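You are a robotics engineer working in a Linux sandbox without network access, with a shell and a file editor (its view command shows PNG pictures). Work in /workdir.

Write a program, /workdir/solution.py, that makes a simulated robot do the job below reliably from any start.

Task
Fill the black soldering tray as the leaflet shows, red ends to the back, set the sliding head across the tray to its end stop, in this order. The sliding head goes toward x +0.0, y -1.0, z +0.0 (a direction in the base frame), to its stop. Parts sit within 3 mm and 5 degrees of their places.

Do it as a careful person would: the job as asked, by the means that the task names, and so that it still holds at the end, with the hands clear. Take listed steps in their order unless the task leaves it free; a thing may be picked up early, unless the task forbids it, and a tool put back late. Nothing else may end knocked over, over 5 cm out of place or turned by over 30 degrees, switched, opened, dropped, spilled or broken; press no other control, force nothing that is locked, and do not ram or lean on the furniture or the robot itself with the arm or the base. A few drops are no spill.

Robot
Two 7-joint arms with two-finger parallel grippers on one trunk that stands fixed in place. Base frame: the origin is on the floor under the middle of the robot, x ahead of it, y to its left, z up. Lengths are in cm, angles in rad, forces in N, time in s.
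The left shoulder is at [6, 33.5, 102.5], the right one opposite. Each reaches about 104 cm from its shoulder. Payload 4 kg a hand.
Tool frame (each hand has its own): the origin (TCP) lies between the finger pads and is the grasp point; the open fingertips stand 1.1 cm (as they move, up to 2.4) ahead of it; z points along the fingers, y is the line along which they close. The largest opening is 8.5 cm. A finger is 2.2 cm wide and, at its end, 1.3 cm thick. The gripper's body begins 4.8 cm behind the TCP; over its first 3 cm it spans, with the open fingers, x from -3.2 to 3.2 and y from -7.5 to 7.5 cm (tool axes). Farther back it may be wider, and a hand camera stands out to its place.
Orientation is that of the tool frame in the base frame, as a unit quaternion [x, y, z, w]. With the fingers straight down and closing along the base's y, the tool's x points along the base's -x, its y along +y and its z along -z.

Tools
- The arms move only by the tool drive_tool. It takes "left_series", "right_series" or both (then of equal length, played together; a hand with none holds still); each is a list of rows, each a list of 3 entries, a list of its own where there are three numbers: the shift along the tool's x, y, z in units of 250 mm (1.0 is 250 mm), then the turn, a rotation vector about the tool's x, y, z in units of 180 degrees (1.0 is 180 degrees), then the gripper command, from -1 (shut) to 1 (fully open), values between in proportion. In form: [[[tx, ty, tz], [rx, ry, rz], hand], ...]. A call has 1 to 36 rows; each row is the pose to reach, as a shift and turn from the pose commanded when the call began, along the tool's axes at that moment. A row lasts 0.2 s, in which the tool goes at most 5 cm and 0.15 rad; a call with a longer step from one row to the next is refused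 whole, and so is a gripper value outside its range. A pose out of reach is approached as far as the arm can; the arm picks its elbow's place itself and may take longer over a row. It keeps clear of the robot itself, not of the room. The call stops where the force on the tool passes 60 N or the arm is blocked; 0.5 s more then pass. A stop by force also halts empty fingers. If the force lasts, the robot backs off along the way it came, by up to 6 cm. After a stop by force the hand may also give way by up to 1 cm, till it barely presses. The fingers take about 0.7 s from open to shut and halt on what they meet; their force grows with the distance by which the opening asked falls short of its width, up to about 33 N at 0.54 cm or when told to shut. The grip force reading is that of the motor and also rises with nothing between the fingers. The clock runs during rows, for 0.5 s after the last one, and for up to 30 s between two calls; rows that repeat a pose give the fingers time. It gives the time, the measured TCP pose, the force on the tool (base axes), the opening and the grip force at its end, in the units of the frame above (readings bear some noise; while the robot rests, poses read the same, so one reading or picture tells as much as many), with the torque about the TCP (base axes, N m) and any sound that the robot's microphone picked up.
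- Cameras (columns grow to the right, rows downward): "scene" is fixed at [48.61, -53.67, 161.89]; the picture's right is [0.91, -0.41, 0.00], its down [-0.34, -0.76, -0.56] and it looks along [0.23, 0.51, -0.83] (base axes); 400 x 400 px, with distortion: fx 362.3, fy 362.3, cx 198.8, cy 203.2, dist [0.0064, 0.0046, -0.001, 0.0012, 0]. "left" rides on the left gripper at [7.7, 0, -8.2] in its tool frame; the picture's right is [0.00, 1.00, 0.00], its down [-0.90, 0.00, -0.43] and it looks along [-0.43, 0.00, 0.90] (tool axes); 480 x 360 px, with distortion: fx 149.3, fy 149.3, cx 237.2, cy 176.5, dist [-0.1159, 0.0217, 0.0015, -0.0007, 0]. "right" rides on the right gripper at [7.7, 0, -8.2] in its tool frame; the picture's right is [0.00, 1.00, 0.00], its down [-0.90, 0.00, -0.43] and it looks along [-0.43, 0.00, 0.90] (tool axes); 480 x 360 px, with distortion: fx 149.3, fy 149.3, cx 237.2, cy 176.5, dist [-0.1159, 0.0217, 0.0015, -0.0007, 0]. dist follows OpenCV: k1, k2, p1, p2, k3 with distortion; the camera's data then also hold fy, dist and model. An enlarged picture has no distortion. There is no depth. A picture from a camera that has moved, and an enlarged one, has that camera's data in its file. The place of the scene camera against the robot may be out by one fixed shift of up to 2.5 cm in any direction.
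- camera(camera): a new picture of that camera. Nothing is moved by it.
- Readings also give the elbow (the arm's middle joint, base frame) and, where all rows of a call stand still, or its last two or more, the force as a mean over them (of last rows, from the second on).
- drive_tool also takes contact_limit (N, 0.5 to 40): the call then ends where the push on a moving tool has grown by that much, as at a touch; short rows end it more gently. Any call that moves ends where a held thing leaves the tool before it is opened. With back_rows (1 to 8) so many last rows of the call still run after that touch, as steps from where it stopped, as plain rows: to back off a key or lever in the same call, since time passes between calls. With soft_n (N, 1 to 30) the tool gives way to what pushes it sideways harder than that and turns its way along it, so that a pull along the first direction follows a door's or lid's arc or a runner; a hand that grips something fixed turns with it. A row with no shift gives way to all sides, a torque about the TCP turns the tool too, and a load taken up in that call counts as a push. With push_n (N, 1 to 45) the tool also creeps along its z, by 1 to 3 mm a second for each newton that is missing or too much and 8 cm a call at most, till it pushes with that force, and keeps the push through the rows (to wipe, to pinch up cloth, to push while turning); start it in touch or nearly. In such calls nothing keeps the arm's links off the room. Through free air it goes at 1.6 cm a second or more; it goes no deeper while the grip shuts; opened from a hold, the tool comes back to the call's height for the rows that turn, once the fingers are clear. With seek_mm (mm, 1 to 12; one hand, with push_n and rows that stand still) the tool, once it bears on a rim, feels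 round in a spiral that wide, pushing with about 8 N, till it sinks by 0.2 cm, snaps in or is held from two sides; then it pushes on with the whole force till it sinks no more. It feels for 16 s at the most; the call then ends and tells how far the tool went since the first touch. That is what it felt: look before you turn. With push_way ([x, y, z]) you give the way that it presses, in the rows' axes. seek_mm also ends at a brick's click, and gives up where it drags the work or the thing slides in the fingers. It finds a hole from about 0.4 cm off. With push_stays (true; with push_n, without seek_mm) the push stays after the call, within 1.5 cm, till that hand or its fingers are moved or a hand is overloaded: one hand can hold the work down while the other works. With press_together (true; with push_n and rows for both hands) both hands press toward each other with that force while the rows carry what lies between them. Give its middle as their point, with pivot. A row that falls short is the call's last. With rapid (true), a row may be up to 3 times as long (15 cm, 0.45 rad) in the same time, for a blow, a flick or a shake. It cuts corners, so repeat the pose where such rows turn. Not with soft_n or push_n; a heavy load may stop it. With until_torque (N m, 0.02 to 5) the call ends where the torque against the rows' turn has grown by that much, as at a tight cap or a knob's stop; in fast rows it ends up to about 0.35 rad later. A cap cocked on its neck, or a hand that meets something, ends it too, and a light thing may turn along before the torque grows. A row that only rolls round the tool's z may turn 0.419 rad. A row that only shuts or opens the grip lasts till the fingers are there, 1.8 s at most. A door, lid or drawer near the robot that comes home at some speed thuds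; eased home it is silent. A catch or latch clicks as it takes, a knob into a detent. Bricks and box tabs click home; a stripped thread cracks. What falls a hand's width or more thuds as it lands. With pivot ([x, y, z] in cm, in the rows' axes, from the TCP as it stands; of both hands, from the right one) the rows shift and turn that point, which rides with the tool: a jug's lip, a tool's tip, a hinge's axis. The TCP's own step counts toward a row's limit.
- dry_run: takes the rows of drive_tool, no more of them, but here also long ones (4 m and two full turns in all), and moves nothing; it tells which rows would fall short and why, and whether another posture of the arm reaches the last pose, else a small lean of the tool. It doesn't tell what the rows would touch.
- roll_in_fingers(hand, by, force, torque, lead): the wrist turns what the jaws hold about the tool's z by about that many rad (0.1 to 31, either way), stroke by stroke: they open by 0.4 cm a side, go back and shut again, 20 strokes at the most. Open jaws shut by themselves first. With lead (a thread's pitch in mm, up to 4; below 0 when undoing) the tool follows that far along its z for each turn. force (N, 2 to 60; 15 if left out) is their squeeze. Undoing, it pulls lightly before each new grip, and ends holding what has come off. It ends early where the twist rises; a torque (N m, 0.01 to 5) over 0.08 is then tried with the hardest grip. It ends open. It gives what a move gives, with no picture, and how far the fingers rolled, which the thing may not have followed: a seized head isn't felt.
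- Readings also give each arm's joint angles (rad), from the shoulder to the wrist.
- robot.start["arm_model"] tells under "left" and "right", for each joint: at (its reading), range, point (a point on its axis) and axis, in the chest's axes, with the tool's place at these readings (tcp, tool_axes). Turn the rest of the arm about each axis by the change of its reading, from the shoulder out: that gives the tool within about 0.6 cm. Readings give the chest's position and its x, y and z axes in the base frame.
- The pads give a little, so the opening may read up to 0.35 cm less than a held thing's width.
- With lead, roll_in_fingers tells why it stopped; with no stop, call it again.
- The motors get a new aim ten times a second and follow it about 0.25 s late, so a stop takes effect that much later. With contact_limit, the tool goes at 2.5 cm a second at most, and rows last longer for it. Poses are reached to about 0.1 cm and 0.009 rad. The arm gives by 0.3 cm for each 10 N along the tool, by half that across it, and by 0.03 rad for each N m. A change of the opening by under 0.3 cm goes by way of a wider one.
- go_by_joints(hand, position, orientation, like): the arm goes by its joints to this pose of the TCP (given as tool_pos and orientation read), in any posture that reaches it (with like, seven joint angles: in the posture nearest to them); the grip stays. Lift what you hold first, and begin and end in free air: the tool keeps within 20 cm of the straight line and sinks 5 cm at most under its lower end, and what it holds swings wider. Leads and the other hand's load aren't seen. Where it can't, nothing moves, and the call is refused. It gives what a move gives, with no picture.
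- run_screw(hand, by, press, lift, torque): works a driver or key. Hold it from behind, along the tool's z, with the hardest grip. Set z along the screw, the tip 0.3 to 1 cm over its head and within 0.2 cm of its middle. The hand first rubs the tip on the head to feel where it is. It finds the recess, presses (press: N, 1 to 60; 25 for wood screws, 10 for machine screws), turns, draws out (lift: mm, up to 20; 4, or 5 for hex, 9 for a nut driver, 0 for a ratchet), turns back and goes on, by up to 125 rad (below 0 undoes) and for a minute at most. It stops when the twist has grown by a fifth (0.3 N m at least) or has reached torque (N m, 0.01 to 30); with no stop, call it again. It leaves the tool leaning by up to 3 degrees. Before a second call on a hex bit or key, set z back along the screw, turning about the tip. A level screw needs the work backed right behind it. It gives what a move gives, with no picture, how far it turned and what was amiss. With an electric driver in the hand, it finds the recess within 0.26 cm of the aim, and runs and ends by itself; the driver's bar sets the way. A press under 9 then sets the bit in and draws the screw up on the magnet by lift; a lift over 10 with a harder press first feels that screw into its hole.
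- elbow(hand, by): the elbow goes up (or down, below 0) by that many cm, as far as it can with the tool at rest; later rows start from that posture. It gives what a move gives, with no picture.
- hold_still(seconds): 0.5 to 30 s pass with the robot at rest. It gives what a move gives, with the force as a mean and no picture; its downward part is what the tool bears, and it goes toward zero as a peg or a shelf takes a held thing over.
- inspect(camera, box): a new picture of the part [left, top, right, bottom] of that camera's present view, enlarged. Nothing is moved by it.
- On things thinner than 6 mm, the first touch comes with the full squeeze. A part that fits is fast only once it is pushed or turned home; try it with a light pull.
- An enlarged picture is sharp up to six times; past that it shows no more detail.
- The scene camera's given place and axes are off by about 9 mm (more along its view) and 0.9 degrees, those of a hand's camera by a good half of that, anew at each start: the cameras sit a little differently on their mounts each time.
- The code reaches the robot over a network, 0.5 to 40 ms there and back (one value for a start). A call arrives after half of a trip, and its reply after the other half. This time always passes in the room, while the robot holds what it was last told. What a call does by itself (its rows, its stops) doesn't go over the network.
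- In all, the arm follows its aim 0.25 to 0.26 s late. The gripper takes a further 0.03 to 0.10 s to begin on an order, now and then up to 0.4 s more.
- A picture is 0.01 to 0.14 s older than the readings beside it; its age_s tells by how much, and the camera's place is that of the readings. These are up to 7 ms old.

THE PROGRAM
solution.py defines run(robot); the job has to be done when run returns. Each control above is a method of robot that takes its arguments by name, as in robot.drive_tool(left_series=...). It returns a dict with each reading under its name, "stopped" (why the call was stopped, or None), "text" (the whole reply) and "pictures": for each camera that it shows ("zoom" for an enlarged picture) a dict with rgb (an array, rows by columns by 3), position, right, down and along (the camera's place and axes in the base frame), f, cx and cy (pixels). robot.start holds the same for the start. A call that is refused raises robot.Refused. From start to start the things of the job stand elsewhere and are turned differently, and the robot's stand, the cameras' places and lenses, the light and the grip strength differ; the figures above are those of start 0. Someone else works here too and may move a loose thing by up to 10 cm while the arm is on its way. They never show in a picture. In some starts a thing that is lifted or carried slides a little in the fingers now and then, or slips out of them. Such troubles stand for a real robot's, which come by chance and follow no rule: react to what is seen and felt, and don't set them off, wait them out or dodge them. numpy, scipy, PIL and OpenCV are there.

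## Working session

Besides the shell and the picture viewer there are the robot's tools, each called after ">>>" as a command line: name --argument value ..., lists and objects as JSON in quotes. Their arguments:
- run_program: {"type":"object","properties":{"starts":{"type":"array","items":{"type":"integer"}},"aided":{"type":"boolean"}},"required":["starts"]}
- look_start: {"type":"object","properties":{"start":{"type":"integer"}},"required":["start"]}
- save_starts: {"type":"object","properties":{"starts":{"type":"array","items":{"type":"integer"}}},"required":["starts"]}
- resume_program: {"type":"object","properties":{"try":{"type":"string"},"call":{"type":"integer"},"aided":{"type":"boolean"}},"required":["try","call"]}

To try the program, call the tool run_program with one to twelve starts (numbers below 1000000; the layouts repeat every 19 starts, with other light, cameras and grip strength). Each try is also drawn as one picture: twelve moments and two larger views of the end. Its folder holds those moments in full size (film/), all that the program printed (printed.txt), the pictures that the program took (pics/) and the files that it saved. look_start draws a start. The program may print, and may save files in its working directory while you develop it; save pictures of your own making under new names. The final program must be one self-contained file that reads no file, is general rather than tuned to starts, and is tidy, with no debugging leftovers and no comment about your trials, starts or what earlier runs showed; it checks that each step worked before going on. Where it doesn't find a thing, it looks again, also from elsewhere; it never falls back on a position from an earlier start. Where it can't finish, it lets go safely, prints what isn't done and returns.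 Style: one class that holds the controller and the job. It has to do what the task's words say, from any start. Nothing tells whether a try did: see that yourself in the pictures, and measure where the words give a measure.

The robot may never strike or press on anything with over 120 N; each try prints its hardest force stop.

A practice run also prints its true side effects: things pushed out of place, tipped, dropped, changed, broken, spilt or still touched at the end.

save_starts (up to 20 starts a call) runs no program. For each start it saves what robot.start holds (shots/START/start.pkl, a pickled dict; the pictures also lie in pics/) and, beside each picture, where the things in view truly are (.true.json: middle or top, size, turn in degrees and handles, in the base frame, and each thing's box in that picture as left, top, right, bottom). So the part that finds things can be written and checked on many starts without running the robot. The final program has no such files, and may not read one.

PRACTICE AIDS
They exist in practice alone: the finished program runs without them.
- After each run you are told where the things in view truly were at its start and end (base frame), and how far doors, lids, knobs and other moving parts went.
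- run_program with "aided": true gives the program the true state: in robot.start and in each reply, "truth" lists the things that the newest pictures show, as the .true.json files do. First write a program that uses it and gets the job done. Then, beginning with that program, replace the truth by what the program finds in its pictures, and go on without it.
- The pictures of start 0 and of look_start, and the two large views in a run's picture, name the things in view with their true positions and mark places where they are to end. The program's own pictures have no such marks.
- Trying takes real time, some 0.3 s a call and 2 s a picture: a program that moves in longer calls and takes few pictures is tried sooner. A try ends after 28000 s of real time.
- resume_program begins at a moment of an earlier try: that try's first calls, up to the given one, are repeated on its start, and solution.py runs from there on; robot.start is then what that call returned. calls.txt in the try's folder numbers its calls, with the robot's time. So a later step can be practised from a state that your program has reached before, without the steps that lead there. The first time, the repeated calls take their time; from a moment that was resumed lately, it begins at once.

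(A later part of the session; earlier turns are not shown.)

```bash
cd /workdir; ls; wc -l dev/src/*; cat dev/build.sh; cat dev/lg3.sh
```

```text
__pycache__
dev
pics
runs
shots
solution.py
start0
   98 dev/src/a_geometry.py
  309 dev/src/b_models.py
  193 dev/src/c_vision.py
  275 dev/src/d_robot.py
  482 dev/src/e_job.py
    4 dev/src/z_run.py
 1361 total
#!/bin/bash
# build.sh [test file]: with a test file, appends the logging tail
cd /workdir
if [ -n "$1" ]; then cat dev/src/[a-y]_*.py dev/tail.py dev/$1 > solution.py; else cat dev/src/*.py > solution.py; fi
python3 -m py_compile solution.py && wc -l solution.py
#!/bin/bash
# lg3.sh RUN [FROM] [TO]: key events only; plain slots are left out
sed -n "/${2:-FILL}/,${3:-\$}p" /workdir/runs/$1/log.txt | grep -E '^# (FILL|PLAN|CHAOS|MISHAP|INSERT|ASIDE|EXAMINE|SEATED|HEAD|resight|wide)|REFUSED|NOT DONE' | python3 -c "
import sys,re
blocks=[[]]
for l in sys.stdin:
    l=re.sub(r'\s+',' ',l.strip('# \n')).replace('[ ','['); w=l.split()
    if w[0]=='SEATED' and float(w[2])>.6 and float(w[3])<.3: continue
    if w[0]=='INSERT' and float(w[5])<.2 and (float(w[3])==0 or w[1]=='bar'): continue
    if w[0]=='wide' and float(w[2])>.75: continue
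    l=re.sub(r'(\d\.\d)\d+',r'\1',l) if w[0] in('PLAN','ASIDE','EXAMINE') else re.sub(r'(\d\.\d\d)\d+',r'\1',l)
    if w[0]=='PLAN': l=l[:l.rindex('[')]
    if w[0] in('FILL','HEAD') : blocks.append([])
    blocks[-1].append(l)
for b in blocks:
    if len(b)>2 or any('NOT' in x or 'MISHAP' in x for x in b): print('\n  '.join(b))
"
```

```bash
cd /workdir/dev; cat src/a_geometry.py src/b_models.py
```

```text
"""Fill the soldering tray as the leaflet shows, then slide the head to its end stop.

Lengths are in cm, poses are 4x4 matrices, and a box is [x0, x1, y0, y1, z0, z1].
Things are measured by fitting models of their edges to the hand cameras' pictures.
"""
from functools import cache
from heapq import heappop, heappush
from itertools import islice, product
from types import SimpleNamespace as Record

import cv2
import numpy as np
from numpy.linalg import inv, norm
from scipy.optimize import least_squares
from scipy.spatial.transform import Rotation


# ---------------------------------------------------------------- geometry

def frame(position=(0, 0, 0), turn=(0, 0, 0)):
    pose = np.eye(4)
    pose[:3, :3] = Rotation.from_rotvec(turn).as_matrix()
    pose[:3, 3] = position
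    return pose


def twist(pose):
    """The shift and the rotation vector of a pose, as six numbers."""
    return np.r_[pose[:3, 3], Rotation.from_matrix(pose[:3, :3]).as_rotvec()]


def flat(position=(0, 0, 0), yaw=0.0):
    return frame(position, (0, 0, np.radians(yaw)))


def leaning(position, yaw, lean):
    """A tool pose whose fingers lean from straight down toward the camera's side."""
    return flat(position, yaw) @ frame(turn=(0, -np.radians(lean), 0)) @ frame(turn=(np.pi, 0, 0))


def shifted(pose, shift):
    return frame(shift) @ pose


def carry(pose, points):
    return np.asarray(points, float) @ pose[:3, :3].T + pose[:3, 3]


def unit(vectors):
    return vectors / (norm(vectors, axis=-1, keepdims=True) + 1e-12)


def distance(a, b):
    return norm(a[:3, 3] - b[:3, 3])


def angle(a, b):
    return np.degrees(norm(twist(inv(a) @ b)[3:]))


def heading(pose):
    return np.degrees(np.arctan2(pose[1, 0], pose[0, 0]))


def mirrored(boxes, axis):
    boxes = np.array(boxes, float)
    other = boxes.copy()
    other[:, [2 * axis, 2 * axis + 1]] = -boxes[:, [2 * axis + 1, 2 * axis]]
    return np.vstack([boxes, other])


def grown(boxes, margin):
    return boxes + np.tile((-margin, margin), 3)


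def crosses(start, ends, boxes):
    """Which of the lines from one start to many ends pass through a box."""
    way = (ends - start)[:, None] + 1e-9
    a, b = (boxes[:, 0::2] - start) / way, (boxes[:, 1::2] - start) / way
    return (np.minimum(a, b).max(2).clip(min=0) < np.maximum(a, b).min(2).clip(max=1)).any(1)


def gap(points, boxes, horizon=3.0):
    """The least distance from points to boxes, below zero where one lies inside."""
    near = ((boxes[:, 0::2] < points.max(0) + horizon) & (boxes[:, 1::2] > points.min(0) - horizon)).all(1)
    if not near.any():
        return horizon
    out = np.maximum(boxes[near, 0::2] - points[:, None], points[:, None] - boxes[near, 1::2])
    return min(horizon, (norm(out.clip(min=0), axis=2) + out.max(2).clip(max=0)).min())


def skin(box, step):
    """Points spread over the faces of a box."""
    axes = [np.linspace(a, b, max(1, int(np.ceil((b - a) / step))) + (b > a)) for a, b in zip(box[0::2], box[1::2])]
    points = np.array(list(product(*axes)))
    return points[(np.isclose(points, box[0::2]) | np.isclose(points, box[1::2])).any(1)]


# ---------------------------------------------------------------- the gripper

HANDS = ("left", "right")
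SIDE = {"left": 1, "right": -1}
SHOULDER, WRIST, REACH = np.array([6, 33.5, 102.5]), 30.95, 72.9
FULL_OPENING = 8.5
ROLLS = (0, 10, -10, 17, -17, 24, -24)
MOUNT = frame((7.7, 0, -8.2), (0, -np.arctan2(.43, .9), 0)) @ flat(yaw=90)


def fingertip(opening):
    """How far the fingertips stand ahead of the TCP."""
    return np.sqrt(33.05 - (opening / 2 - .57) ** 2) - 3.3


def gripper_boxes(opening):
    """Pads, finger links and palm in the tool's frame; the slanting links are made of short pieces."""
    y, z = opening / 2, fingertip(opening)
    half = [(-1.1, 1.1, y, y + .8, z - 3.75, z), (-.8, .8, y, y + 1.3, z - 3.75, z - .45),
            (-1.5, 1.5, y, y + 1.4, z - 5, z - 3.6), (-.7, .7, y, y + 3.15, z - 5.7, z - 4.2),
            (-1.5, 1.5, 0, 2, -7.1, -4.8)]
    for y, z in np.linspace((1.27, -7.5), (y + .7, z - 4.2), 7)[1:-1]:
        half.append((-1.9, 1.9, y - .65, y + .65, z - .5, z + .45))
    return mirrored(half, 1)


@cache
def gripper_skin(opening):
    """Points on the hand, its fittings and the wrist, in the tool's frame."""
    turns = np.arange(28) * np.pi / 14
    sections = [(2.1, 2.9, -5.8), (2.7, 3.7, -6.8), (3.2, 4.25, -7.8), (3.5, 4.25, -9)]
    sections += [(3.85, 3.85, z) for z in range(-10, -23, -1)] + [(4.7, 4.7, z) for z in range(-23, -38, -2)]
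    rings = [np.c_[x * np.cos(turns), y * np.sin(turns), z + 0 * turns] for x, y, z in sections]
    fittings = [(6.5, 9.8, -1.4, 1.4, -11.7, -8.2), (3.8, 6.5, -.6, .6, -12.6, -10.4),
                (3.5, 8, -4.6, 4.6, -16.6, -14.2), (-5.4, -3, -1.5, 1.5, -12, -8.2)]
    return np.vstack(rings + [skin(box, .75) for box in gripper_boxes(opening)] + [skin(box, 1.2) for box in fittings])


def stretch(hand, tool):
    """The distance from the shoulder to the wrist."""
    return norm(carry(tool, (0, 0, -WRIST)) - SHOULDER * (1, SIDE[hand], 1))


def attitude(hand, tool):
    """A tool's lean, as a level rotation vector, and its yaw, counted the way that this wrist can turn."""
    lean = np.cross((0, 0, -1), tool[:3, 2])
    lean = unit(lean) * np.arctan2(norm(lean), -tool[2, 2])
    ahead = frame(turn=-lean)[:3, :3] @ tool[:3, 0]
    middle = -SIDE[hand] * np.radians(50)
    yaw = (np.arctan2(ahead[1], ahead[0]) - middle + np.pi) % (2 * np.pi) - np.pi + middle
    return np.r_[lean[:2], yaw]


def reaches(hand, tool):
    return stretch(hand, tool) < REACH and -195 < SIDE[hand] * np.degrees(attitude(hand, tool)[2]) < 100


def between(hand, start, goal, step=3.0):
    """Tool poses along a straight way that starts and ends gently; the step is their mean spacing."""
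    a, b = (np.r_[pose[:3, 3], attitude(hand, pose)] for pose in (start, goal))
    count = int(max(norm((b - a)[:3]) / step, (norm((b - a)[3:5]) + abs(b[5] - a[5])) / .09)) + 1
    shares = np.arange(1, count + 1) / count
    stations = a + (b - a) * (shares ** 2 * (3 - 2 * shares))[:, None]
    return [frame(s[:3], (s[3], s[4], 0)) @ leaning((0, 0, 0), np.degrees(s[5]), 0) for s in stations]


def grasps(body, depths, yaws, rolls=(0,), slides=(0,), best_lean=10):
    """Ways to pinch a box, with the fingertips down to some depth; the tool poses are in the box's frame."""
    corners, face, ways = skin(body, np.inf), skin((-1.1, 1.1, 0, 0, -2.4, 0), .1), []
    for yaw, roll, lean in product(yaws, rolls, range(-50, 51, 5)):
        turn = flat(yaw=yaw) @ frame(turn=(np.radians(roll), 0, 0)) @ leaning((0, 0, 0), 0, lean)
        axis = turn[:3, 1]
        width, span = 2 * body[2 * abs(axis[:2]).argmax() + 1], np.ptp(corners @ axis)
        opening = round(span + (.7 if roll else 1.2), 1)
        pad = carry(turn, face + (0, 0, fingertip(span)))
        for depth, slide in product(depths, slides):
            rise = depth - pad[:, 2].min() + max(0, abs(axis[2]) * (opening / 2 + .8) - .2)
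            pads = [pad + side * axis * width / 2 + (0, 0, rise) for side in (1, -1)]
            touching = [(pad[:, 2] > body[4]) & (pad[:, 2] < body[5]) for pad in pads]
            if max(pad[:, 2].min() for pad in pads) < body[5] - .25:
                x, y, _ = np.mean([pad[touch].mean(0) for pad, touch in zip(pads, touching)], 0) - slide * turn[:3, 0]
                bite = min(-face[touch, 2].mean() for touch in touching) + .1
                cost = .8 / bite + abs(lean - best_lean) / 20 + abs(roll) / 4 + abs((yaw + 45) % 90 - 45) / 10 + 3 * abs(slide)
                ways.append(Record(tool=shifted(turn, (-x, -y, rise)), width=width, opening=opening, bite=bite,
                                   up=np.array([0, 0, 1]), cost=cost))
    return ways


def is_tumbled(part):
    return part.model is LINK and part.pose[2, 2] < .96


def footing(pose, yaw=0.0):
    """A level frame under a link, given in the link's own frame, and how high the link stands above it."""
    heights = carry(pose, np.vstack([skin(box, np.inf) for box in LINK.boxes]))[:, 2]
    return inv(pose) @ flat((*pose[:2, 3], heights.min()), yaw), np.ptp(heights)


def sweeps(link):
    """Ways to set one finger of the wide-open hand behind a link, to sweep it out of a corner."""
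    level, ways = footing(link.pose)[0], []
    for yaw, lean, side in product(range(0, 360, 10), range(10, 51, 2), (1, -1)):
        turn = leaning((0, 0, 0), yaw, lean)
        x, y, _ = carry(turn, (-.6, side * (FULL_OPENING / 2 - 1 - .3 * is_tumbled(link)), fingertip(FULL_OPENING) - .3))
        tool = level @ shifted(turn, (-x, -y, .17 - carry(turn, (-1.1, 0, fingertip(FULL_OPENING)))[2]))
        ways.append(Record(tool=tool, width=None, opening=FULL_OPENING, bite=.35, up=level[:3, 2],
                           cost=8 + lean / 20 + 22 * is_tumbled(link), sweep=-2.7 * side * tool[:3, 1]))
    return ways


def tumbled_grasps(link):
    """Ways to pinch a link that has fallen over, by its ends or, clear of its feet, by its walls."""
    yaws, ways = [a + b for a in (0, 180) for b in (0, 12, -12, 24, -24)], []
    for axis, half in ((0, .7), (1, .42)):
        x, y, z = link.pose[:3, axis]
        if abs(z) > .45 or axis == 1 and link.pose[2, 2] < -.6:
            continue
        level, height = footing(link.pose, np.degrees(np.arctan2(-x, y)))
        for grasp in grasps((-.7, .7, -half, half, 0, height), (.2,), yaws, ROLLS, best_lean=0):
            tool = level @ grasp.tool
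            pad = carry(tool, [(x, 0, fingertip(2 * half) - back) for x, back in product((1.1, -1.1), (0, 1.5))])
            lift = max(0, -.5 - pad[:, 2].min()) * axis
            if lift < .8:
                grasp.tool, grasp.up, grasp.cost = shifted(tool, (0, 0, lift)), level[:3, 2], 2 + grasp.cost
                ways.append(grasp)
    return ways


def ways_to_take(part):
    """The grasps that may suit a part as it lies, the best first."""
    ways = part.model.grasps + (sweeps(part) if part.model is LINK else []) + (tumbled_grasps(part) if is_tumbled(part) else [])
    return sorted(ways, key=lambda grasp: grasp.cost)


def set_down(place, model, hold, width):
    """How to leave a held part at a place: the tool's pose, and the tilt and the fall that the hand cannot spare it."""
    tool = place @ inv(hold)
    excess = max(0, np.arccos(np.clip(-tool[2, 2], -1, 1)) - np.radians(50 if tool[2, 0] > 0 else 30))
    tool = frame(place[:3, 3], unit(np.cross(tool[:3, 2], (0, 0, -1))) * excess) @ frame(-place[:3, 3]) @ tool
    lowest = carry(tool @ hold, skin(model.bounds, np.inf))[:, 2].min()
    fall = max(0, lowest - carry(tool, gripper_skin(round(width, 1)))[:, 2].min())
    return shifted(tool, (0, 0, place[2, 3] + model.bounds[4] - lowest + fall)), np.degrees(excess), fall


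def crowding(room):
    """What it costs to grasp with so little room."""
    return 8 * max(0, .9 - room) + 25 * max(0, .2 - room)


def pinched(hold):
    """A part's pose in the tool's frame once the pads have squared and centred it."""
    axis = hold[:3, abs(hold[1, :3]).argmax()]
    swing = np.cross(axis, (0, np.sign(axis[1]), 0))
    return frame(hold[:3, 3] * (1, 0, 1), unit(swing) * np.arcsin(norm(swing))) @ frame(turn=twist(hold)[3:])


# ---------------------------------------------------------------- edge models
# An edge sample is [point, tangent, face normal, colour, outline]. The colour (weights of log RGB)
# is stronger on the tangent's left. An outline counts only where it is seen against the background.

LIGHT, DARK = (1 / 3, 1 / 3, 1 / 3), (-1 / 3, -1 / 3, -1 / 3)
RED, GREEN, BLUE, COPPER, GOLD = (1, -1, 0), (-.5, 1, -.5), (-1, 0, 1), (.4, .8, -1.2), (0, 1, 0)


def segment(a, b, normal, colour, step, outline=False):
    a, b = np.array(a, float), np.array(b, float)
    count = max(1, round(norm(b - a) / step))
    return np.array([[*(a + (b - a) * (k + .5) / count), *unit(b - a), *normal, *colour, outline] for k in range(count)])


def polygon(corners, colour, step, outline=False):
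    following = np.roll(corners, -1, 0)
    normal = unit(np.cross(corners, following).sum(0))
    return np.vstack([segment(a, b, normal, colour, step, outline) for a, b in zip(corners, following)])


def rectangle(x0, x1, y0, y1, z, colour, step, outline=False):
    return polygon([(x0, y0, z), (x1, y0, z), (x1, y1, z), (x0, y1, z)], colour, step, outline)


def circle(centre, radius, colour, count=12):
    turns = np.arange(count) * 2 * np.pi / count
    ring = np.c_[np.cos(turns), np.sin(turns), 0 * turns] * radius / np.cos(np.pi / count)
    return polygon(centre + ring, colour, np.inf)


def bore(low, high, radius, colour):
    """The outlines of a hole along z through a plate."""
    samples = []
    for z, side in ((high, 1), (low, -1)):
        for sample in circle((0, 0, z), radius, colour, 20):
            point, tangent, normal = sample[:3], -side * sample[3:6], side * sample[6:9]
            samples += [np.r_[point, tangent, normal, colour, 1], np.r_[point, -tangent, np.cross(tangent, normal), colour, 1]]
    return np.array(samples)


def silhouette(boxes, colour, step):
    """The outlines of all faces of some boxes."""
    faces = []
    for box, axis, side in product(boxes, range(3), (0, 1)):
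        ring = [(side, 0, 0), (side, 1, 0), (side, 1, 1), (side, 0, 1)][::1 if side else -1]
        corners = [[box[2 * k + end] for k, end in enumerate(np.roll(corner, axis))] for corner in ring]
        faces.append(polygon(corners, colour, step, True))
    return np.vstack(faces)


def shape(edges, boxes=(), **more):
    optional = {"key": None, "gripped": None, "seated": None}
    return Record(edges=np.vstack(edges), boxes=np.reshape(boxes, (-1, 6)), **optional | more)


def pads_model(opening):
    """The outlines of the finger pads as the hand's camera sees them, about the point between the fingertips."""
    edges = []
    for side in (1, -1):
        inner, outer = side * opening / 2, side * (opening / 2 + .65)
        lines = [((.55, inner, 0), (-.55, inner, 0)), ((-1.1, inner, -.6), (-1.1, inner, -3)),
                 ((1, outer - side * .1, -.23), (1, inner + side * .1, -.23)), ((1.1, outer, -1.1), (1.1, outer, -.6))]
        edges += [segment(*line[::side], (.7, 0, -.7), DARK, .08) for line in lines]
    return shape(edges)


# ---------------------------------------------------------------- the machine and its parts
# The tray's frame has its origin in the tray's middle, level with the tops of the fences.
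# A part has a coloured patch by which it is noticed, and a key feature that tells it from look-alikes.

COLUMNS, ROWS, POSTS = (9.3, 3.1, -3.1, -9.3), (3.16, -3.16), (13.1, -13.1)
BENCH, PLATE, FLOOR = -2.38, -1.93, -1.28


def tilts(*angles, count=8):
    """For each of some angles, the turns that tilt a thing by so much to every side."""
    ways = [(np.cos(a), np.sin(a), 0) for a in np.arange(count) * 2 * np.pi / count]
    return [[frame(turn=np.radians(tilt) * np.array(way)) for way in ways[:count if tilt % 180 else 1]] for tilt in angles]


def tray_model():
    quarter = [(0, .2, 0, 1.86), (0, 1.2, 1.86, 2.26), (5.12, 6.52, 1.86, 2.26), (6.12, 6.52, 0, 1.86)]
    column = mirrored(mirrored([(*piece, -1.5, 0) for piece in quarter], 0), 1)
    fences = np.vstack([column + (0, 0, y, y, 0, 0) for y in COLUMNS])
    rim = mirrored(mirrored([(6.9, 7.39, 0, 14.98, -2, -.36), (0, 7.39, 14.5, 14.98, -2, -.36)], 0), 1)
    pins = [box for y in COLUMNS for box in ((-.2, .2, y - .7, y + .7, 0, .85), (-.18, .18, y - .18, y + .18, 0, 1.65))]
    posts = [(x - .3, x + .3, y - .3, y + .3, -.2, 1.65) for x, y in product(ROWS, POSTS)]
    edges = [rectangle(*box[:4], 0, LIGHT, .35, True) for box in fences]
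    edges += [circle((x, y, -.245), .595, LIGHT) for x, y in product(ROWS, POSTS)]
    border = [rectangle(-7.39, 7.39, -14.98, 14.98, -.36, DARK, .8, True)]
    border += [rectangle(6.9, 7.39, y - 1.88, y + 1.88, -.36, RED, .6) for y in COLUMNS]
    return shape(edges + border, np.vstack([fences, rim, pins, posts]), border=shape(border))


def panel_model():
    """A solar panel, with its red end toward +x."""
    bounds = np.array([-2.9, 2.9, -1.8, 1.8, -.15, .15])
    band, cell = rectangle(2.11, 2.88, -1.79, 1.79, .16, RED, .3), rectangle(-2.01, 2.1, -1.59, 1.59, .16, BLUE, .4)
    tabs = [rectangle(x - .24, x + .24, -.66, .66, .16, GOLD, .17) for x in (2.5, -2.5)]
    return shape([band, cell, *tabs], bounds, name="panel", bounds=bounds, turns=(0,), swing=.08, key=shape([band]),
                 patch=Record(hues=(-15, 13), lengths=(2.4, 4.6), width=.3, centre=(2.5, 0, .15), yaws=(90, -90)),
                 grasps=grasps(bounds, (-.8, -.45, -.13), (0, 180, 90, -90), slides=(0, .7, -.7)),
                 rests=tilts(0, 15, 30), usual=(-14, 8))


def link_model():
    """A copper link: a bridge on two feet, with its channel along x. Between the fingers, its hole is not dark."""
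    sides = mirrored([(-.69, .69, .28, .415, -.69, .56), (-.69, .69, .28, .935, -.69, -.6)], 1)
    boxes = np.vstack([(-.69, .69, -.415, .415, .55, .64), sides])
    pierced = mirrored(mirrored([(.29, .69, 0, .415, .55, .64), (0, .69, .275, .415, .55, .64)], 0), 1)
    outline, hole = silhouette(boxes, COPPER, .15), circle((0, 0, .68), .268, DARK, 20)
    rim = silhouette(boxes, COPPER, .1)
    rim = rim[(rim[:, 2] > .5) | (abs(rim[:, 0]) > .45) & (abs(rim[:, 1]) > .3)]
    yaws = [a + b for a in range(0, 360, 90) for b in range(-30, 31, 10)]
    upright = grasps((-.7, .7, -.42, .42, -.7, .7), (-.45,), yaws, ROLLS, slides=(0, .5), best_lean=30)
    return shape([outline, hole], boxes, name="link", turns=(0, 180), swing=.05, key=shape([hole]),
                 seated=shape([outline, hole], boxes),
                 gripped=shape([rim, bore(.55, .68, .268, COPPER)], np.vstack([pierced, sides])),
                 bounds=np.array([-.7, .7, -.95, .95, -.7, .7]),
                 patch=Record(hues=(12, 45), lengths=(1.1, 3.4), width=.85, centre=(0, 0, 0), yaws=range(0, 180, 10)),
                 grasps=upright,
                 rests=[*tilts(0, 180), *tilts(113, count=2), *tilts(90, count=4), *tilts(25, 50, 70, 135, 155)],
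                 usual=(5, 33))


def bar_model():
    """A green hold-down bar, lying along x, with a hole near each end. Once it is seated, posts fill the holes."""
    bounds = np.array([-14.1, 14.1, -.695, .695, -.6, .6])
    outline = [silhouette([bounds], GREEN, .4), silhouette(mirrored([(13.7, *bounds[1:])], 0), GREEN, .12)]
    holes = [circle((x, 0, .6), .385, DARK, 20) for x in POSTS]
    return shape(outline + holes, bounds, name="bar", bounds=bounds, turns=(0, 180), swing=.04, key=shape(holes),
                 seated=shape(outline, bounds), rests=tilts(0), usual=(0, -32), grasps=grasps(bounds, (-.4,), (0, 180)),
                 patch=Record(hues=(115, 165), lengths=(20, 33), width=.8, centre=(0, 0, .3), yaws=(0,)))


TRAY, PANEL, LINK, BAR = tray_model(), panel_model(), link_model(), bar_model()

# The rail with its stops, the sliding head at the start of its way, and the leaflet's corner behind them.
HEAD_START, HEAD_STOP = 23, -18
RAIL = np.array([(10, 13, -24, 27.5, -2.1, 3.6), (10.2, 12.8, -24, -21.6, 3, 5.1), (10.2, 12.8, 25.6, 26.9, 3, 5.1)])
SPOOL = [(10.15 - 2.55 * np.cos(a), 10.15 + 2.55 * np.cos(a), 21.4, 24.6, 8.6, 11.2 + 2.55 * np.sin(a + .2))
         for a in np.arange(8) * .2]
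HEAD = np.array([(9.2, 13.7, 20.5, 25.5, 1.3, 4.7), (10.1, 12.8, 21.7, 24.3, 4.7, 8.6), (0, 12.8, 21.7, 24.3, 7, 8.6),
                 (9.5, 10.7, 21.1, 24.9, 7.4, 11.9), (-1.9, 7.1, 21.1, 24.9, 7.1, 11.7), (-1.5, 4.5, 20, 25.5, 1.6, 9),
                 (-1.5, 1.5, 21.5, 24.5, 11.5, 17), (-2, 2, 21, 25, 17, 18.1), *SPOOL])
MACHINE = np.vstack([RAIL, HEAD, (21, 60, -26, 14, -2, 25)])
FIXTURES = np.vstack([MACHINE, TRAY.boxes])
GROUND = np.array([(-90, 90, -90, 90, -9, BENCH), (-7.8, 13.5, -23.2, 28.3, -9, PLATE), (-7.4, 7.4, -15, 15, -9, FLOOR)])
# The piece of the rack, with its two ribs, under a panel that lies on it.
RACK = np.array([(-3.4, 3.4, -3.4, 3.4, -2, -1.1), *mirrored([(1.6, 2.1, -3.4, 3.4, -2, -.15)], 0)])
# What stands at the sides of the bench, and all that a travelling hand keeps clear of.
NEIGHBOURS = np.array([(-13, -3, -60, -44, -2, 5), (-21, 60, -90, -53, -2, 14), (-21, 60, 49, 90, -2, -.6)])
CLUTTER = np.vstack([grown(MACHINE, .7), NEIGHBOURS, (-21, 60, -90, 90, -9, -.6), (-7.4, 7.4, -15, 15, -2, 1.7)])
```

```bash
cd /workdir/dev; cat src/c_vision.py
```

```text
# ---------------------------------------------------------------- pictures

def pixels(view, points):
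    seen = carry(view.world, points)
    return view.centre + view.focus * seen[..., :2] / seen[..., 2:].clip(min=.1)


def on_level(view, spots, height):
    """Where the lines of sight through some pixels meet a level plane."""
    rays = np.c_[(np.atleast_2d(spots) - view.centre) / view.focus, np.ones(len(np.atleast_2d(spots)))]
    rays = rays @ view.world[:3, :3]
    return view.eye + rays * (height - view.eye[2]) / rays[:, 2:].clip(max=-1e-3)


def shades(view, spots):
    """The log colours at some rows of pixels."""
    spots = spots.astype(np.float32)
    return cv2.remap(view.image, spots[..., 0], spots[..., 1], cv2.INTER_LINEAR, borderMode=cv2.BORDER_REPLICATE)


def in_sight(view, points, screens=()):
    spots = pixels(view, points)
    seen = ((spots > 3) & (spots < np.array(view.image.shape[1::-1]) - 4)).all(1)
    for pose, boxes in [*view.screens, *screens]:
        seen &= ~crosses(carry(inv(pose), view.eye), carry(inv(pose), points), boxes)
    return seen


def shown_edges(view, model, pose, screens=()):
    """The edge samples of a model that a view should show, and their normals in the picture."""
    eye, edges = carry(inv(pose), view.eye), model.edges
    rays = unit(eye - edges[:, :3])
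    facing, beyond = (rays * edges[:, 6:9]).sum(1), (rays * np.cross(edges[:, 3:6], edges[:, 6:9])).sum(1)
    spaced = np.arange(len(edges)) * .618 % 1 < 1.2 * np.hypot(facing, beyond)
    edges = edges[np.where(edges[:, 12], (facing > 0) & (beyond <= 0), facing > .35) & spaced]
    edges = edges[in_sight(view, carry(pose, edges[:, :3]), screens)]
    points, tangents, normals = edges[:, :3], edges[:, 3:6], edges[:, 6:9]
    beside = points + .02 * np.cross(tangents, normals)
    inner = (edges[:, 12] > 0) & crosses(eye, 2 * beside - eye, model.boxes)
    edges = edges[~inner & ~crosses(eye, points + .02 * normals, model.boxes)]
    along = unit(pixels(view, carry(pose, edges[:, :3] + .01 * edges[:, 3:6])) - pixels(view, carry(pose, edges[:, :3])))
    return edges, np.c_[-along[:, 1], along[:, 0]]


def scale(view, points):
    """Pixels per cm at some points."""
    return view.focus / np.median(carry(view.world, points)[:, 2])


def sweep(view, model, poses, reach, step, screens=(), ways=((1, 0, 0), (0, 1, 0))):
    """The best of some poses, each tried with shifts along some ways, and its score."""
    steps = np.arange(-round(reach / step), round(reach / step) + 1) * step
    shifts = np.array(list(product(steps, repeat=len(ways)))) @ np.array(ways)
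    best = (poses[0], -1)
    for pose in poses:
        edges, normals = shown_edges(view, model, pose, screens)
        if len(edges) < 8:
            continue
        points = carry(pose, edges[:, :3])
        spots = pixels(view, points[:, None] + shifts)
        across = normals[:, None] * max(1, .7 * step * scale(view, points))
        contrast = (shades(view, spots - across) - shades(view, spots + across)) @ edges[:, 9:12, None]
        scores = np.tanh(contrast[..., 0] / .4).mean(0) - .01 * norm(shifts, axis=1) / reach
        if scores.max() > best[1]:
            best = (shifted(pose, shifts[scores.argmax()]), scores.max())
    return best


def find_edges(view, model, pose, reach, screens):
    """Where the picture shows each edge sample, searched along its normal."""
    edges, normals = shown_edges(view, model, pose, screens)
    if len(edges) == 0:
        return Record(view=view, points=edges[:, :3], spots=normals, normals=normals, count=0, slack=1)
    points = carry(pose, edges[:, :3])
    spots, density = pixels(view, points), scale(view, points)
    reach = max(2, reach * density)
    offsets = np.arange(-reach - 2, reach + 2.25, .5)
    lines = spots[:, None] + offsets[:, None] * normals[:, None]
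    along = 1.5 * normals[:, None, ::-1] * (1, -1)
    profile = sum(shades(view, lines + k * along) for k in (-1, 0, 1)) / 3
    rows, offsets = np.arange(len(edges)), offsets[2:-2]
    contrast = ((profile[:, :-4] - profile[:, 4:]) @ edges[:, 9:12, None])[..., 0]
    chosen = (contrast * np.exp(-.5 * (offsets / reach) ** 2) * (abs(offsets) <= reach)).argmax(1)

    # Blur shifts an edge of the log picture toward its dark side, so it is placed by the plain values.
    slope = np.exp(profile[:, :-4]) - np.exp(profile[:, 4:])
    slope = (slope @ unit(slope[rows, chosen])[..., None])[..., 0]
    peak = (slope * (abs(offsets - offsets[chosen, None]) <= 1.5)).argmax(1).clip(1, len(offsets) - 2)
    before, top, after = (slope[rows, peak + k] for k in (-1, 0, 1))
    found = (contrast[rows, chosen] > .06) & (top >= before) & (top >= after)
    offset = offsets[peak] + .5 * ((before - after) / (2 * (before - 2 * top + after) - 1e-9)).clip(-1, 1)
    return Record(view=view, points=edges[found, :3], spots=(spots + offset[:, None] * normals)[found],
                  normals=normals[found], count=len(edges), slack=max(1, .035 * density))


def fit(views, model, pose, spread, reaches=(.4, .25, .12, .06), screens=()):
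    """Fit a model to the edges in some views; gives its pose and the share of its edges that were found.

    The spread tells how far (cm, rad) each of its six freedoms is likely to be from the given pose.
    """
    first, stiffness = pose, 1 / np.array(spread, float) ** 2
    for reach in reaches:
        finds = [find_edges(view, model, pose, reach, screens) for view in views]
        if sum(len(find.points) for find in finds) < 8:
            return first, 0.0

        def misses(at):
            return np.concatenate([((pixels(f.view, carry(at, f.points)) - f.spots) * f.normals).sum(1) / f.slack
                                   for f in finds])

        for _ in range(4):
            miss = misses(pose)
            slopes = np.stack([(misses(pose @ frame(e[:3], e[3:])) - miss) / 1e-4 for e in 1e-4 * np.eye(6)], 1)
            weights = 1 / (1 + (miss / max(.5, 1.5 * np.median(abs(miss)))) ** 2)
            step = -np.linalg.solve(slopes.T @ (slopes * weights[:, None]) + np.diag(stiffness),
                                    slopes.T @ (weights * miss) + stiffness * twist(inv(first) @ pose))
            pose = pose @ frame(step[:3], step[3:])
    return pose, (abs(miss) < 1).sum() / sum(find.count for find in finds)


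def coloured(view, hues, saturation):
    """Which pixels of a view lie within some range of hues."""
    hue, vividness, brightness = np.moveaxis(view.hsv, 2, 0)
    return ((2. * hue - hues[0]) % 360 <= hues[1] - hues[0]) & (vividness > saturation) & (brightness > 40)


def patches(view, patch, height):
    """The middles and directions of the spots in a view that have a certain colour and size."""
    _, labels, sizes, _ = cv2.connectedComponentsWithStats(coloured(view, patch.hues, 50).astype(np.uint8))
    for label in np.flatnonzero(sizes[1:, cv2.CC_STAT_AREA] > 30) + 1:
        points = on_level(view, np.argwhere(labels == label)[:, ::-1], height)
        middle, sides, yaw = cv2.minAreaRect(points[:, :2].astype(np.float32))
        if patch.lengths[0] < max(sides) < patch.lengths[1] and min(sides) > patch.width:
            yield np.r_[middle, height], yaw + 90 * (sides[1] > sides[0])


def locate(view, model, guesses, reach, spread, screens=(), **options):
    """The pose near one of some guesses that suits a view best, and how well it does."""
    pose, _ = sweep(view, model, guesses, reach, .1, screens, **options)
    pose, quality = fit([view], model, pose, spread, (.3, .2, .12, .06), screens)
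    facing = unit(view.eye - pose[:3, 3]) @ pose[:3, 2] > .6
    if model.key and facing and len(shown_edges(view, model.key, pose, screens)[0]) > 12:
        if fit([view], model.key, pose, (.02, .02, .02, .01, .01, .01), (.06,), screens)[1] < .5:
            quality /= 2
    return pose, quality


def readings(view, model, places, yaw, reach):
    """For each way in which a part can rest, its pose near some places that suits a view best, and how well."""
    for rests in model.rests:
        guesses = [flat(place, yaw + turn) @ rest @ frame(np.negative(model.patch.centre))
                   for place, turn, rest in product(places, model.patch.yaws, rests)]
        yield locate(view, model, guesses, reach, (.8, .8, .8, .1, .1, .2))


def identify(view, model, place, yaw):
    """The pose of the part whose coloured patch is seen at some place, and how well it suits the view."""
    rises = (-1.2, 0, 1.2) if model.bounds[1] > 1 else (0,)
    places = [on_level(view, pixels(view, place), place[2] + rise)[0] for rise in rises]
    best = (None, -1)
    for reading in readings(view, model, places, yaw, .4):
        best = max(best, reading, key=lambda find: find[1])
        if best[1] > .82:
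            return best
    return polish(view, model, *best) if best[1] > .45 else best


def polish(view, model, pose, quality):
    """Try a doubtful pose a little nearer, farther and otherwise tilted, for as long as that helps."""
    for _ in range(3):
        ray = unit(view.eye - pose[:3, 3])
        guesses = [shifted(pose, ray * nearer) @ tilt for nearer, tilt in product((0, -.6, .6), sum(tilts(0, 8), []))]
        better, fitting = locate(view, model, guesses, .3, (.8, .8, .8, .15, .15, .2))
        if fitting < quality + .03:
            break
        pose, quality = better, fitting
    return pose, quality


def reconcile(views, model, place):
    """The pose of a small part near some place that suits several views best, and how well it does."""
    best = (frame(place), 0)
    for pose, quality in [reading for view in views for reading in readings(view, model, [place], 0, .9)]:
        if quality < .6:
            continue
        finds = [locate(view, model, [pose], 1.2, (.3, .3, .3, .03, .03, .03)) for view in views]
        quality = np.mean([find[1] for find in finds])
        if quality > best[1]:
            rays = [unit(find[0][:3, 3] - view.eye) for view, find in zip(views, finds)]
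            weights = [np.eye(3) - .97 * np.outer(ray, ray) for ray in rays]
            middle = np.linalg.solve(sum(weights), sum(w @ find[0][:3, 3] for w, find in zip(weights, finds)))
            best = (shifted(pose, middle - pose[:3, 3]), quality)
    return best
```

```bash
cd /workdir/dev; cat src/d_robot.py
```

```text
# ---------------------------------------------------------------- the job

class Mishap(Exception):
    """A step did not go as planned."""


class TrayJob:
    POSTURE = [0.3, 0.5, -0.1, 1.4, 0.0, 1.1, -0.3]
    ABOVE, HOVER = (0, 0, 4.2), (0, 0, 3.4)
    SPOTS = [(-14, 8), (-14, 28), (-14, -10), (0, 35), (17, 27), (0, -32), (0, 8), (0, -8), (-14, -30),
             (14, 40), (14, -36), (-6, 46), (-4, -44)]

    def __init__(self, robot):
        self.robot = robot
        self.state = robot.start
        self.lens = {hand: robot.start["pictures"][hand] for hand in HANDS}
        self.mount = {hand: MOUNT for hand in HANDS}
        self.tool = {hand: self.reading(hand) for hand in HANDS}
        self.averaged = {hand: 1 for hand in HANDS}
        self.asked = {hand: FULL_OPENING for hand in HANDS}
        self.hand = "left"
        self.tray = self.held = self.sought = None
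        self.ground, self.searches = GROUND, 0
        self.loose, self.vacated, self.failed = [], [], []
        self.slots = [Record(model=model, pose=pose, filled=False) for model, pose in
                      [(PANEL, flat((ROWS[0], y, -.32))) for y in COLUMNS]
                      + [(PANEL, flat((ROWS[1], y, -.32))) for y in COLUMNS[::-1]]
                      + [(LINK, flat((0, y, .53), 90)) for y in COLUMNS]
                      + [(BAR, flat((x, 0, .43), 90)) for x in ROWS]]

    # ------------------------------------------------------------ plain moves of the working hand

    def reading(self, hand):
        return frame(self.state[f"{hand}_tool_pos"], Rotation.from_quat(self.state[f"{hand}_orientation"]).as_rotvec())

    def here(self):
        return self.tool[self.hand]

    def opening(self):
        return float(np.clip(self.state[f"{self.hand}_gripper_width"], 0, FULL_OPENING))

    def arrive(self, aim):
        """Take in a move's result. The arm is steadier than its readings, so they only nudge the known pose."""
        hand, reading = self.hand, self.reading(self.hand)
        arrived = not self.state["stopped"] and distance(reading, aim) < .7 and angle(reading, aim) < 3
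        self.averaged[hand] = min(self.averaged[hand] + 1, 15) if arrived else 1
        nudge = twist(inv(aim) @ reading) / self.averaged[hand]
        self.tool[hand] = aim @ frame(nudge[:3], nudge[3:])
        if self.held and self.opening() < self.held.width - .55:
            self.held = None
            raise Mishap("a part slipped out of the fingers")
        return arrived

    def command(self, control, **arguments):
        try:
            return getattr(self.robot, control)(**arguments)
        except self.robot.Refused as refusal:
            raise Mishap(f"the robot refused a call ({refusal})") from refusal

    def drive(self, poses, **options):
        """Drive through some poses, one row each; tells whether the tool got to the last."""
        grip = 2 * self.asked[self.hand] / FULL_OPENING - 1
        for first in range(0, len(poses), 36):
            batch = poses[first:first + 36]
            steps = [twist(inv(self.here()) @ pose) for pose in batch]
            rows = [[(step[:3] / 25).tolist(), (step[3:] / np.pi).tolist(), grip] for step in steps]
            self.state = self.command("drive_tool", **{f"{self.hand}_series": rows}, **options)
            if not self.arrive(batch[-1]):
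                return False
        return True

    def move(self, goal):
        return self.drive(between(self.hand, self.here(), goal) + [goal])

    def feel(self, legs, force, wobble=0.0, soft=30):
        """Creep along some legs, each a goal and a step, until something is touched; gives the distance left.

        A touch counts once it stops the tool a second time at the same place. The arm follows its rows
        most exactly in the soft mode, which is by default so stiff that it does not give way.
        """
        poses = [self.here()]
        for goal, step in legs:
            start = poses[-1]
            way = twist(inv(start) @ goal)
            count = int(max(norm(way[:3]) / step, norm(way[3:]) / .05)) + 1
            poses += [start @ frame(way[:3] * k / count, way[3:] * k / count) for k in range(1, count + 1)]
        for k in range(2, count):
            poses[-k] = shifted(poses[-k], wobble * np.array([np.cos(k), np.sin(k), 0]))
        while len(poses) > 1:
            before = self.here()
            if self.drive(poses[1:], contact_limit=force, soft_n=soft) or distance(before, self.here()) < .3:
                break
            poses = poses[max(1, np.argmin([distance(pose, self.here()) for pose in poses])):]
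        return float((self.here() - goal)[:3, 3] @ unit((start - goal)[:3, 3]))

    def set_opening(self, opening):
        if opening != self.asked[self.hand] or abs(opening - self.opening()) > .3:
            self.asked[self.hand] = opening
            self.drive([self.here()])

    def home_pose(self):
        return leaning((46, 35 * SIDE[self.hand], 105), 0, 10)

    def untwist(self):
        """Bring the arm into the posture from which it works."""
        goal = self.home_pose()
        self.state = self.command("go_by_joints", hand=self.hand, position=goal[:3, 3].tolist(), like=self.POSTURE,
                                  orientation=Rotation.from_matrix(goal[:3, :3]).as_quat().tolist())
        self.arrive(goal)

    def use(self, hand):
        """Make a hand the working one, once the other is out of the way."""
        if hand != self.hand:
            self.travel(self.home_pose())
            self.hand = hand

    # ------------------------------------------------------------ travelling

    def room(self, tool, boxes, opening=None):
        """How far the hand, with what it holds, stays from some boxes in the tray's frame."""
        points = gripper_skin(round(opening or max(self.opening(), self.asked[self.hand]), 1))
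        if self.held and not opening:
            points = np.vstack([points, carry(self.held.hold, skin(self.held.model.bounds, 1))])
        return gap(carry(inv(self.tray) @ tool, points), boxes)

    def is_free(self, start, goal, tight):
        """Whether a straight way keeps clear of things; near some tight places, it need only be no tighter."""
        longest = max(REACH, stretch(self.hand, start), stretch(self.hand, goal)) + .01
        return all(stretch(self.hand, pose) < longest
                   and self.room(pose, CLUTTER) > min(1, *(room - .2 + .08 * distance(pose, end) for end, room in tight))
                   for pose in between(self.hand, start, goal, 1.5))

    def stations(self, pose):
        """Places by way of which the hand may come to a pose or leave it."""
        side, (x, y, z) = SIDE[self.hand], self.on_tray(pose)
        shifts = [(0, 0, 2), (0, 0, 5), (0, 0, 10), (-3, 0, 16), (-5, 0, 24)]
        shifts += [(-5, 0, 2), (-10, 0, 2), (0, 4 * side, 0), (-.7, 4 * side, 1), (-1.5, 9 * side, 1)]
        shifts += [(front - x, aside - y, max(0, 4.5 - z)) for front in (-9.5, -13) for aside in (y, 14, 34 * side)]
        places = [shifted(pose, shift) for shift in shifts] + [pose @ frame((0, 0, -back)) for back in (8, 16, 24)]
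        return [place for place in places if stretch(self.hand, place) < REACH + .3 and self.room(place, CLUTTER) > .8]

    def route(self, goal):
        """Tool poses along the shortest and lowest way found that keeps clear of the machine."""
        start = self.here()
        tight = [(end, self.room(end, CLUTTER)) for end in (start, goal)]
        places = [start, goal, *self.stations(start), *self.stations(goal)]
        queue, reached = [(0, 0, [0])], set()
        while queue:
            _, length, way = heappop(queue)
            last = places[way[-1]]
            if way[-1] in reached or reached and not self.is_free(places[way[-2]], last, tight):
                continue
            if last is goal:
                return [pose for a, b in zip(way, way[1:]) for pose in between(self.hand, places[a], places[b])] + [goal]
            reached.add(way[-1])
            for k, place in enumerate(places):
                further = length + 3 + norm((place - last)[:3, 3] * (1, 1, 7 if self.held else 1))
                heappush(queue, (further + distance(place, goal), further, way + [k]))
        raise Mishap("there is no clear way for the hand")

    def withdraw(self):
        """Feel the way up into the open, if the hand is down among things."""
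        if self.room(self.here(), CLUTTER) < 1:
            places = [shifted(self.here(), (0, 0, 3.8)), self.here() @ frame((0, 0, -4.5))]
            self.feel([(max(places, key=lambda place: min(1, self.room(place, MACHINE))), .5)], 12)

    def travel(self, goal):
        """Go to a pose; an arm that gets stuck on the way is brought back into its usual posture first."""
        if self.drive(self.route(goal)):
            return
        self.withdraw()
        self.drive(self.route(shifted(self.here(), (self.home_pose() - self.here())[:3, 3])))
        if distance(self.here(), self.home_pose()) < 8:
            self.untwist()
        if not self.drive(self.route(goal)):
            raise Mishap("the arm did not get through")

    # ------------------------------------------------------------ looking

    def look(self, point, radius):
        """An enlarged picture of the surroundings of a point."""
        lens, tool = self.lens[self.hand], self.here()
        world = inv(tool @ self.mount[self.hand])
        x, y, depth = carry(world, point)
        off = np.array([x, y]) / depth
        squeeze = 1 + lens["dist"][0] * (off @ off) + lens["dist"][1] * (off @ off) ** 2
        size = np.array(lens["rgb"].shape[1::-1])
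        half = size / size[1] * np.clip(lens["f"] * np.arctan(radius / depth), 27, size[1] / 2 - 1)
        middle = np.clip((lens["cx"], lens["cy"]) + lens["f"] * off * squeeze, half, size - half)
        box = [int(side) for side in (*(middle - half), *(middle + half))]
        picture = self.command("inspect", camera=self.hand, box=box)["pictures"]["zoom"]
        rgb = cv2.GaussianBlur(picture["rgb"].astype(np.float32), (0, 0), .7)
        screens = [(tool, gripper_boxes(self.opening()))] + ([] if self.tray is None else [(self.tray, MACHINE)])
        return Record(image=np.log(rgb + 20), hsv=cv2.cvtColor(rgb.astype(np.uint8), cv2.COLOR_RGB2HSV),
                      focus=picture["f"], centre=np.array([picture["cx"], picture["cy"]]), world=world,
                      eye=inv(world)[:3, 3], tool=tool, screens=screens)

    def viewpoints(self, point, away, leans=(20, 30, 40, 50), yaws=(0, -30, 30, -60, 60, -90)):
        """Tool poses from which the camera sees a point from so far away."""
        sight = carry(MOUNT, away * unit(np.array([0, -.12, 1])))
        for lean, yaw in product(leans, yaws):
            pose = leaning((0, 0, 0), yaw * SIDE[self.hand], lean)
            pose[:3, 3] = point - carry(pose, sight)
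            eye, aim = carry(inv(self.tray), [(pose @ MOUNT)[:3, 3], point])
            if (stretch(self.hand, pose) < REACH - .8 and self.room(pose, CLUTTER) > 1.2
                    and not crosses(eye, aim[None], grown(MACHINE, .8))[0]):
                yield pose

    def find_fingertips(self):
        """The pose of the point between the open fingertips, in the camera's frame."""
        best = Record(quality=0)
        for x, y in ((62, 38), (56, 44), (66, 30), (58, 22)):
            self.move(leaning((x, y * SIDE[self.hand], 104), 0, 28))
            model, tips = pads_model(self.opening()), self.here() @ frame((0, 0, fingertip(self.opening())))
            view = self.look(carry(tips, (0, 0, -.7)), 5.5)
            view.screens = []
            tips, _ = sweep(view, model, [tips @ frame((0, 0, z)) for z in np.arange(-2, 2.1, .2)], 1.5, .1)
            tips, quality = fit([view], model, tips, (1, 1, 1, .003, .003, .03), (.25, .12, .06))
            self.note("pads", quality, twist(inv(view.tool) @ tips))
            if quality > best.quality:
                best = Record(quality=quality, pose=view.world @ tips)
            if quality > .8:
                break
        if best.quality < .5:
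            raise Mishap("the camera does not show the fingers")
        return best.pose

    def find_tray(self):
        """Search the bench for the tray, from one place after another."""
        for x, y in ((52, 8), (52, -5), (58, 25), (45, 12)):
            self.move(leaning((x, y * SIDE[self.hand], 104), 0, 25))
            guess = flat((x + 18, 0, 76))
            view = self.look(guess[:3, 3], 35)
            pose, _ = sweep(view, TRAY.border, [guess @ flat(yaw=yaw) for yaw in range(-15, 16, 5)], 22, .6)
            pose, quality = fit([view], TRAY.border, pose, (3, 3, 3, .005, .005, .1), (1.5, 1, .5, .3))
            self.note("tray", quality, twist(pose))
            if quality > .55:
                return pose
        raise Mishap("the tray is not to be found")

    def calibrate(self):
        """Work out how the camera sits on the hand, and where the tray stands, from views of fingers and tray."""
        side, sightings = SIDE[self.hand], []
        tips, tips_on_tool = self.find_fingertips(), np.array([0, 0, fingertip(self.opening())])
        first = self.mount[self.hand] = shifted(MOUNT, tips_on_tool - (MOUNT @ tips)[:3, 3])
        if self.tray is None:
            self.tray = self.find_tray()
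        for place, yaw, lean in (((-6, 3, 11), 0, 20), ((-1, 2, 11), -90, 22), ((-6, 2, 11), -170, 5),
                                 ((-8, 6, 9), -30, 30), ((-5, 4, 10), 45, 12)):
            self.travel(leaning(carry(self.tray, np.multiply(place, (1, side, 1))), yaw * side, lean))
            view = self.look(self.tray[:3, 3], 15)
            pose, _ = sweep(view, TRAY, [shifted(self.tray, (0, 0, z)) for z in (0, -.4, .4, -.8, .8)], 1.6, .2)
            pose, quality = fit([view], TRAY, pose, (1, 1, 1, .01, .01, .03), (.3, .2, .12, .06))
            self.note("sighting", quality, twist(pose))
            if quality > .5:
                sightings.append((view.tool, view.world @ pose))
            if len(sightings) == 4:
                break
        if len(sightings) < 3:
            raise Mishap("the tray is not seen well enough")

        def unpack(x):
            return first @ frame(x[:3], x[3:6]), flat(x[6:9], x[9])

        def misses(x):
            mount, tray = unpack(x)
            seen = [twist(inv(tray) @ tool @ mount @ pose) * (1, 1, 1, 15, 15, 30) for tool, pose in sightings]
            fingers = twist(mount @ tips)
            return np.concatenate([*seen, 3 * (fingers[:3] - tips_on_tool), [fingers[3:] @ (-18, 0, 24)]])

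        result = least_squares(misses, np.r_[np.zeros(6), self.tray[:3, 3], 0], loss="soft_l1", f_scale=.1)
        self.mount[self.hand], self.tray = unpack(result.x)
        self.note("calib", self.hand, result.x, np.sqrt((result.fun[:-4].reshape(-1, 6) ** 2).mean(0)), len(sightings), result.fun[-4:])
```

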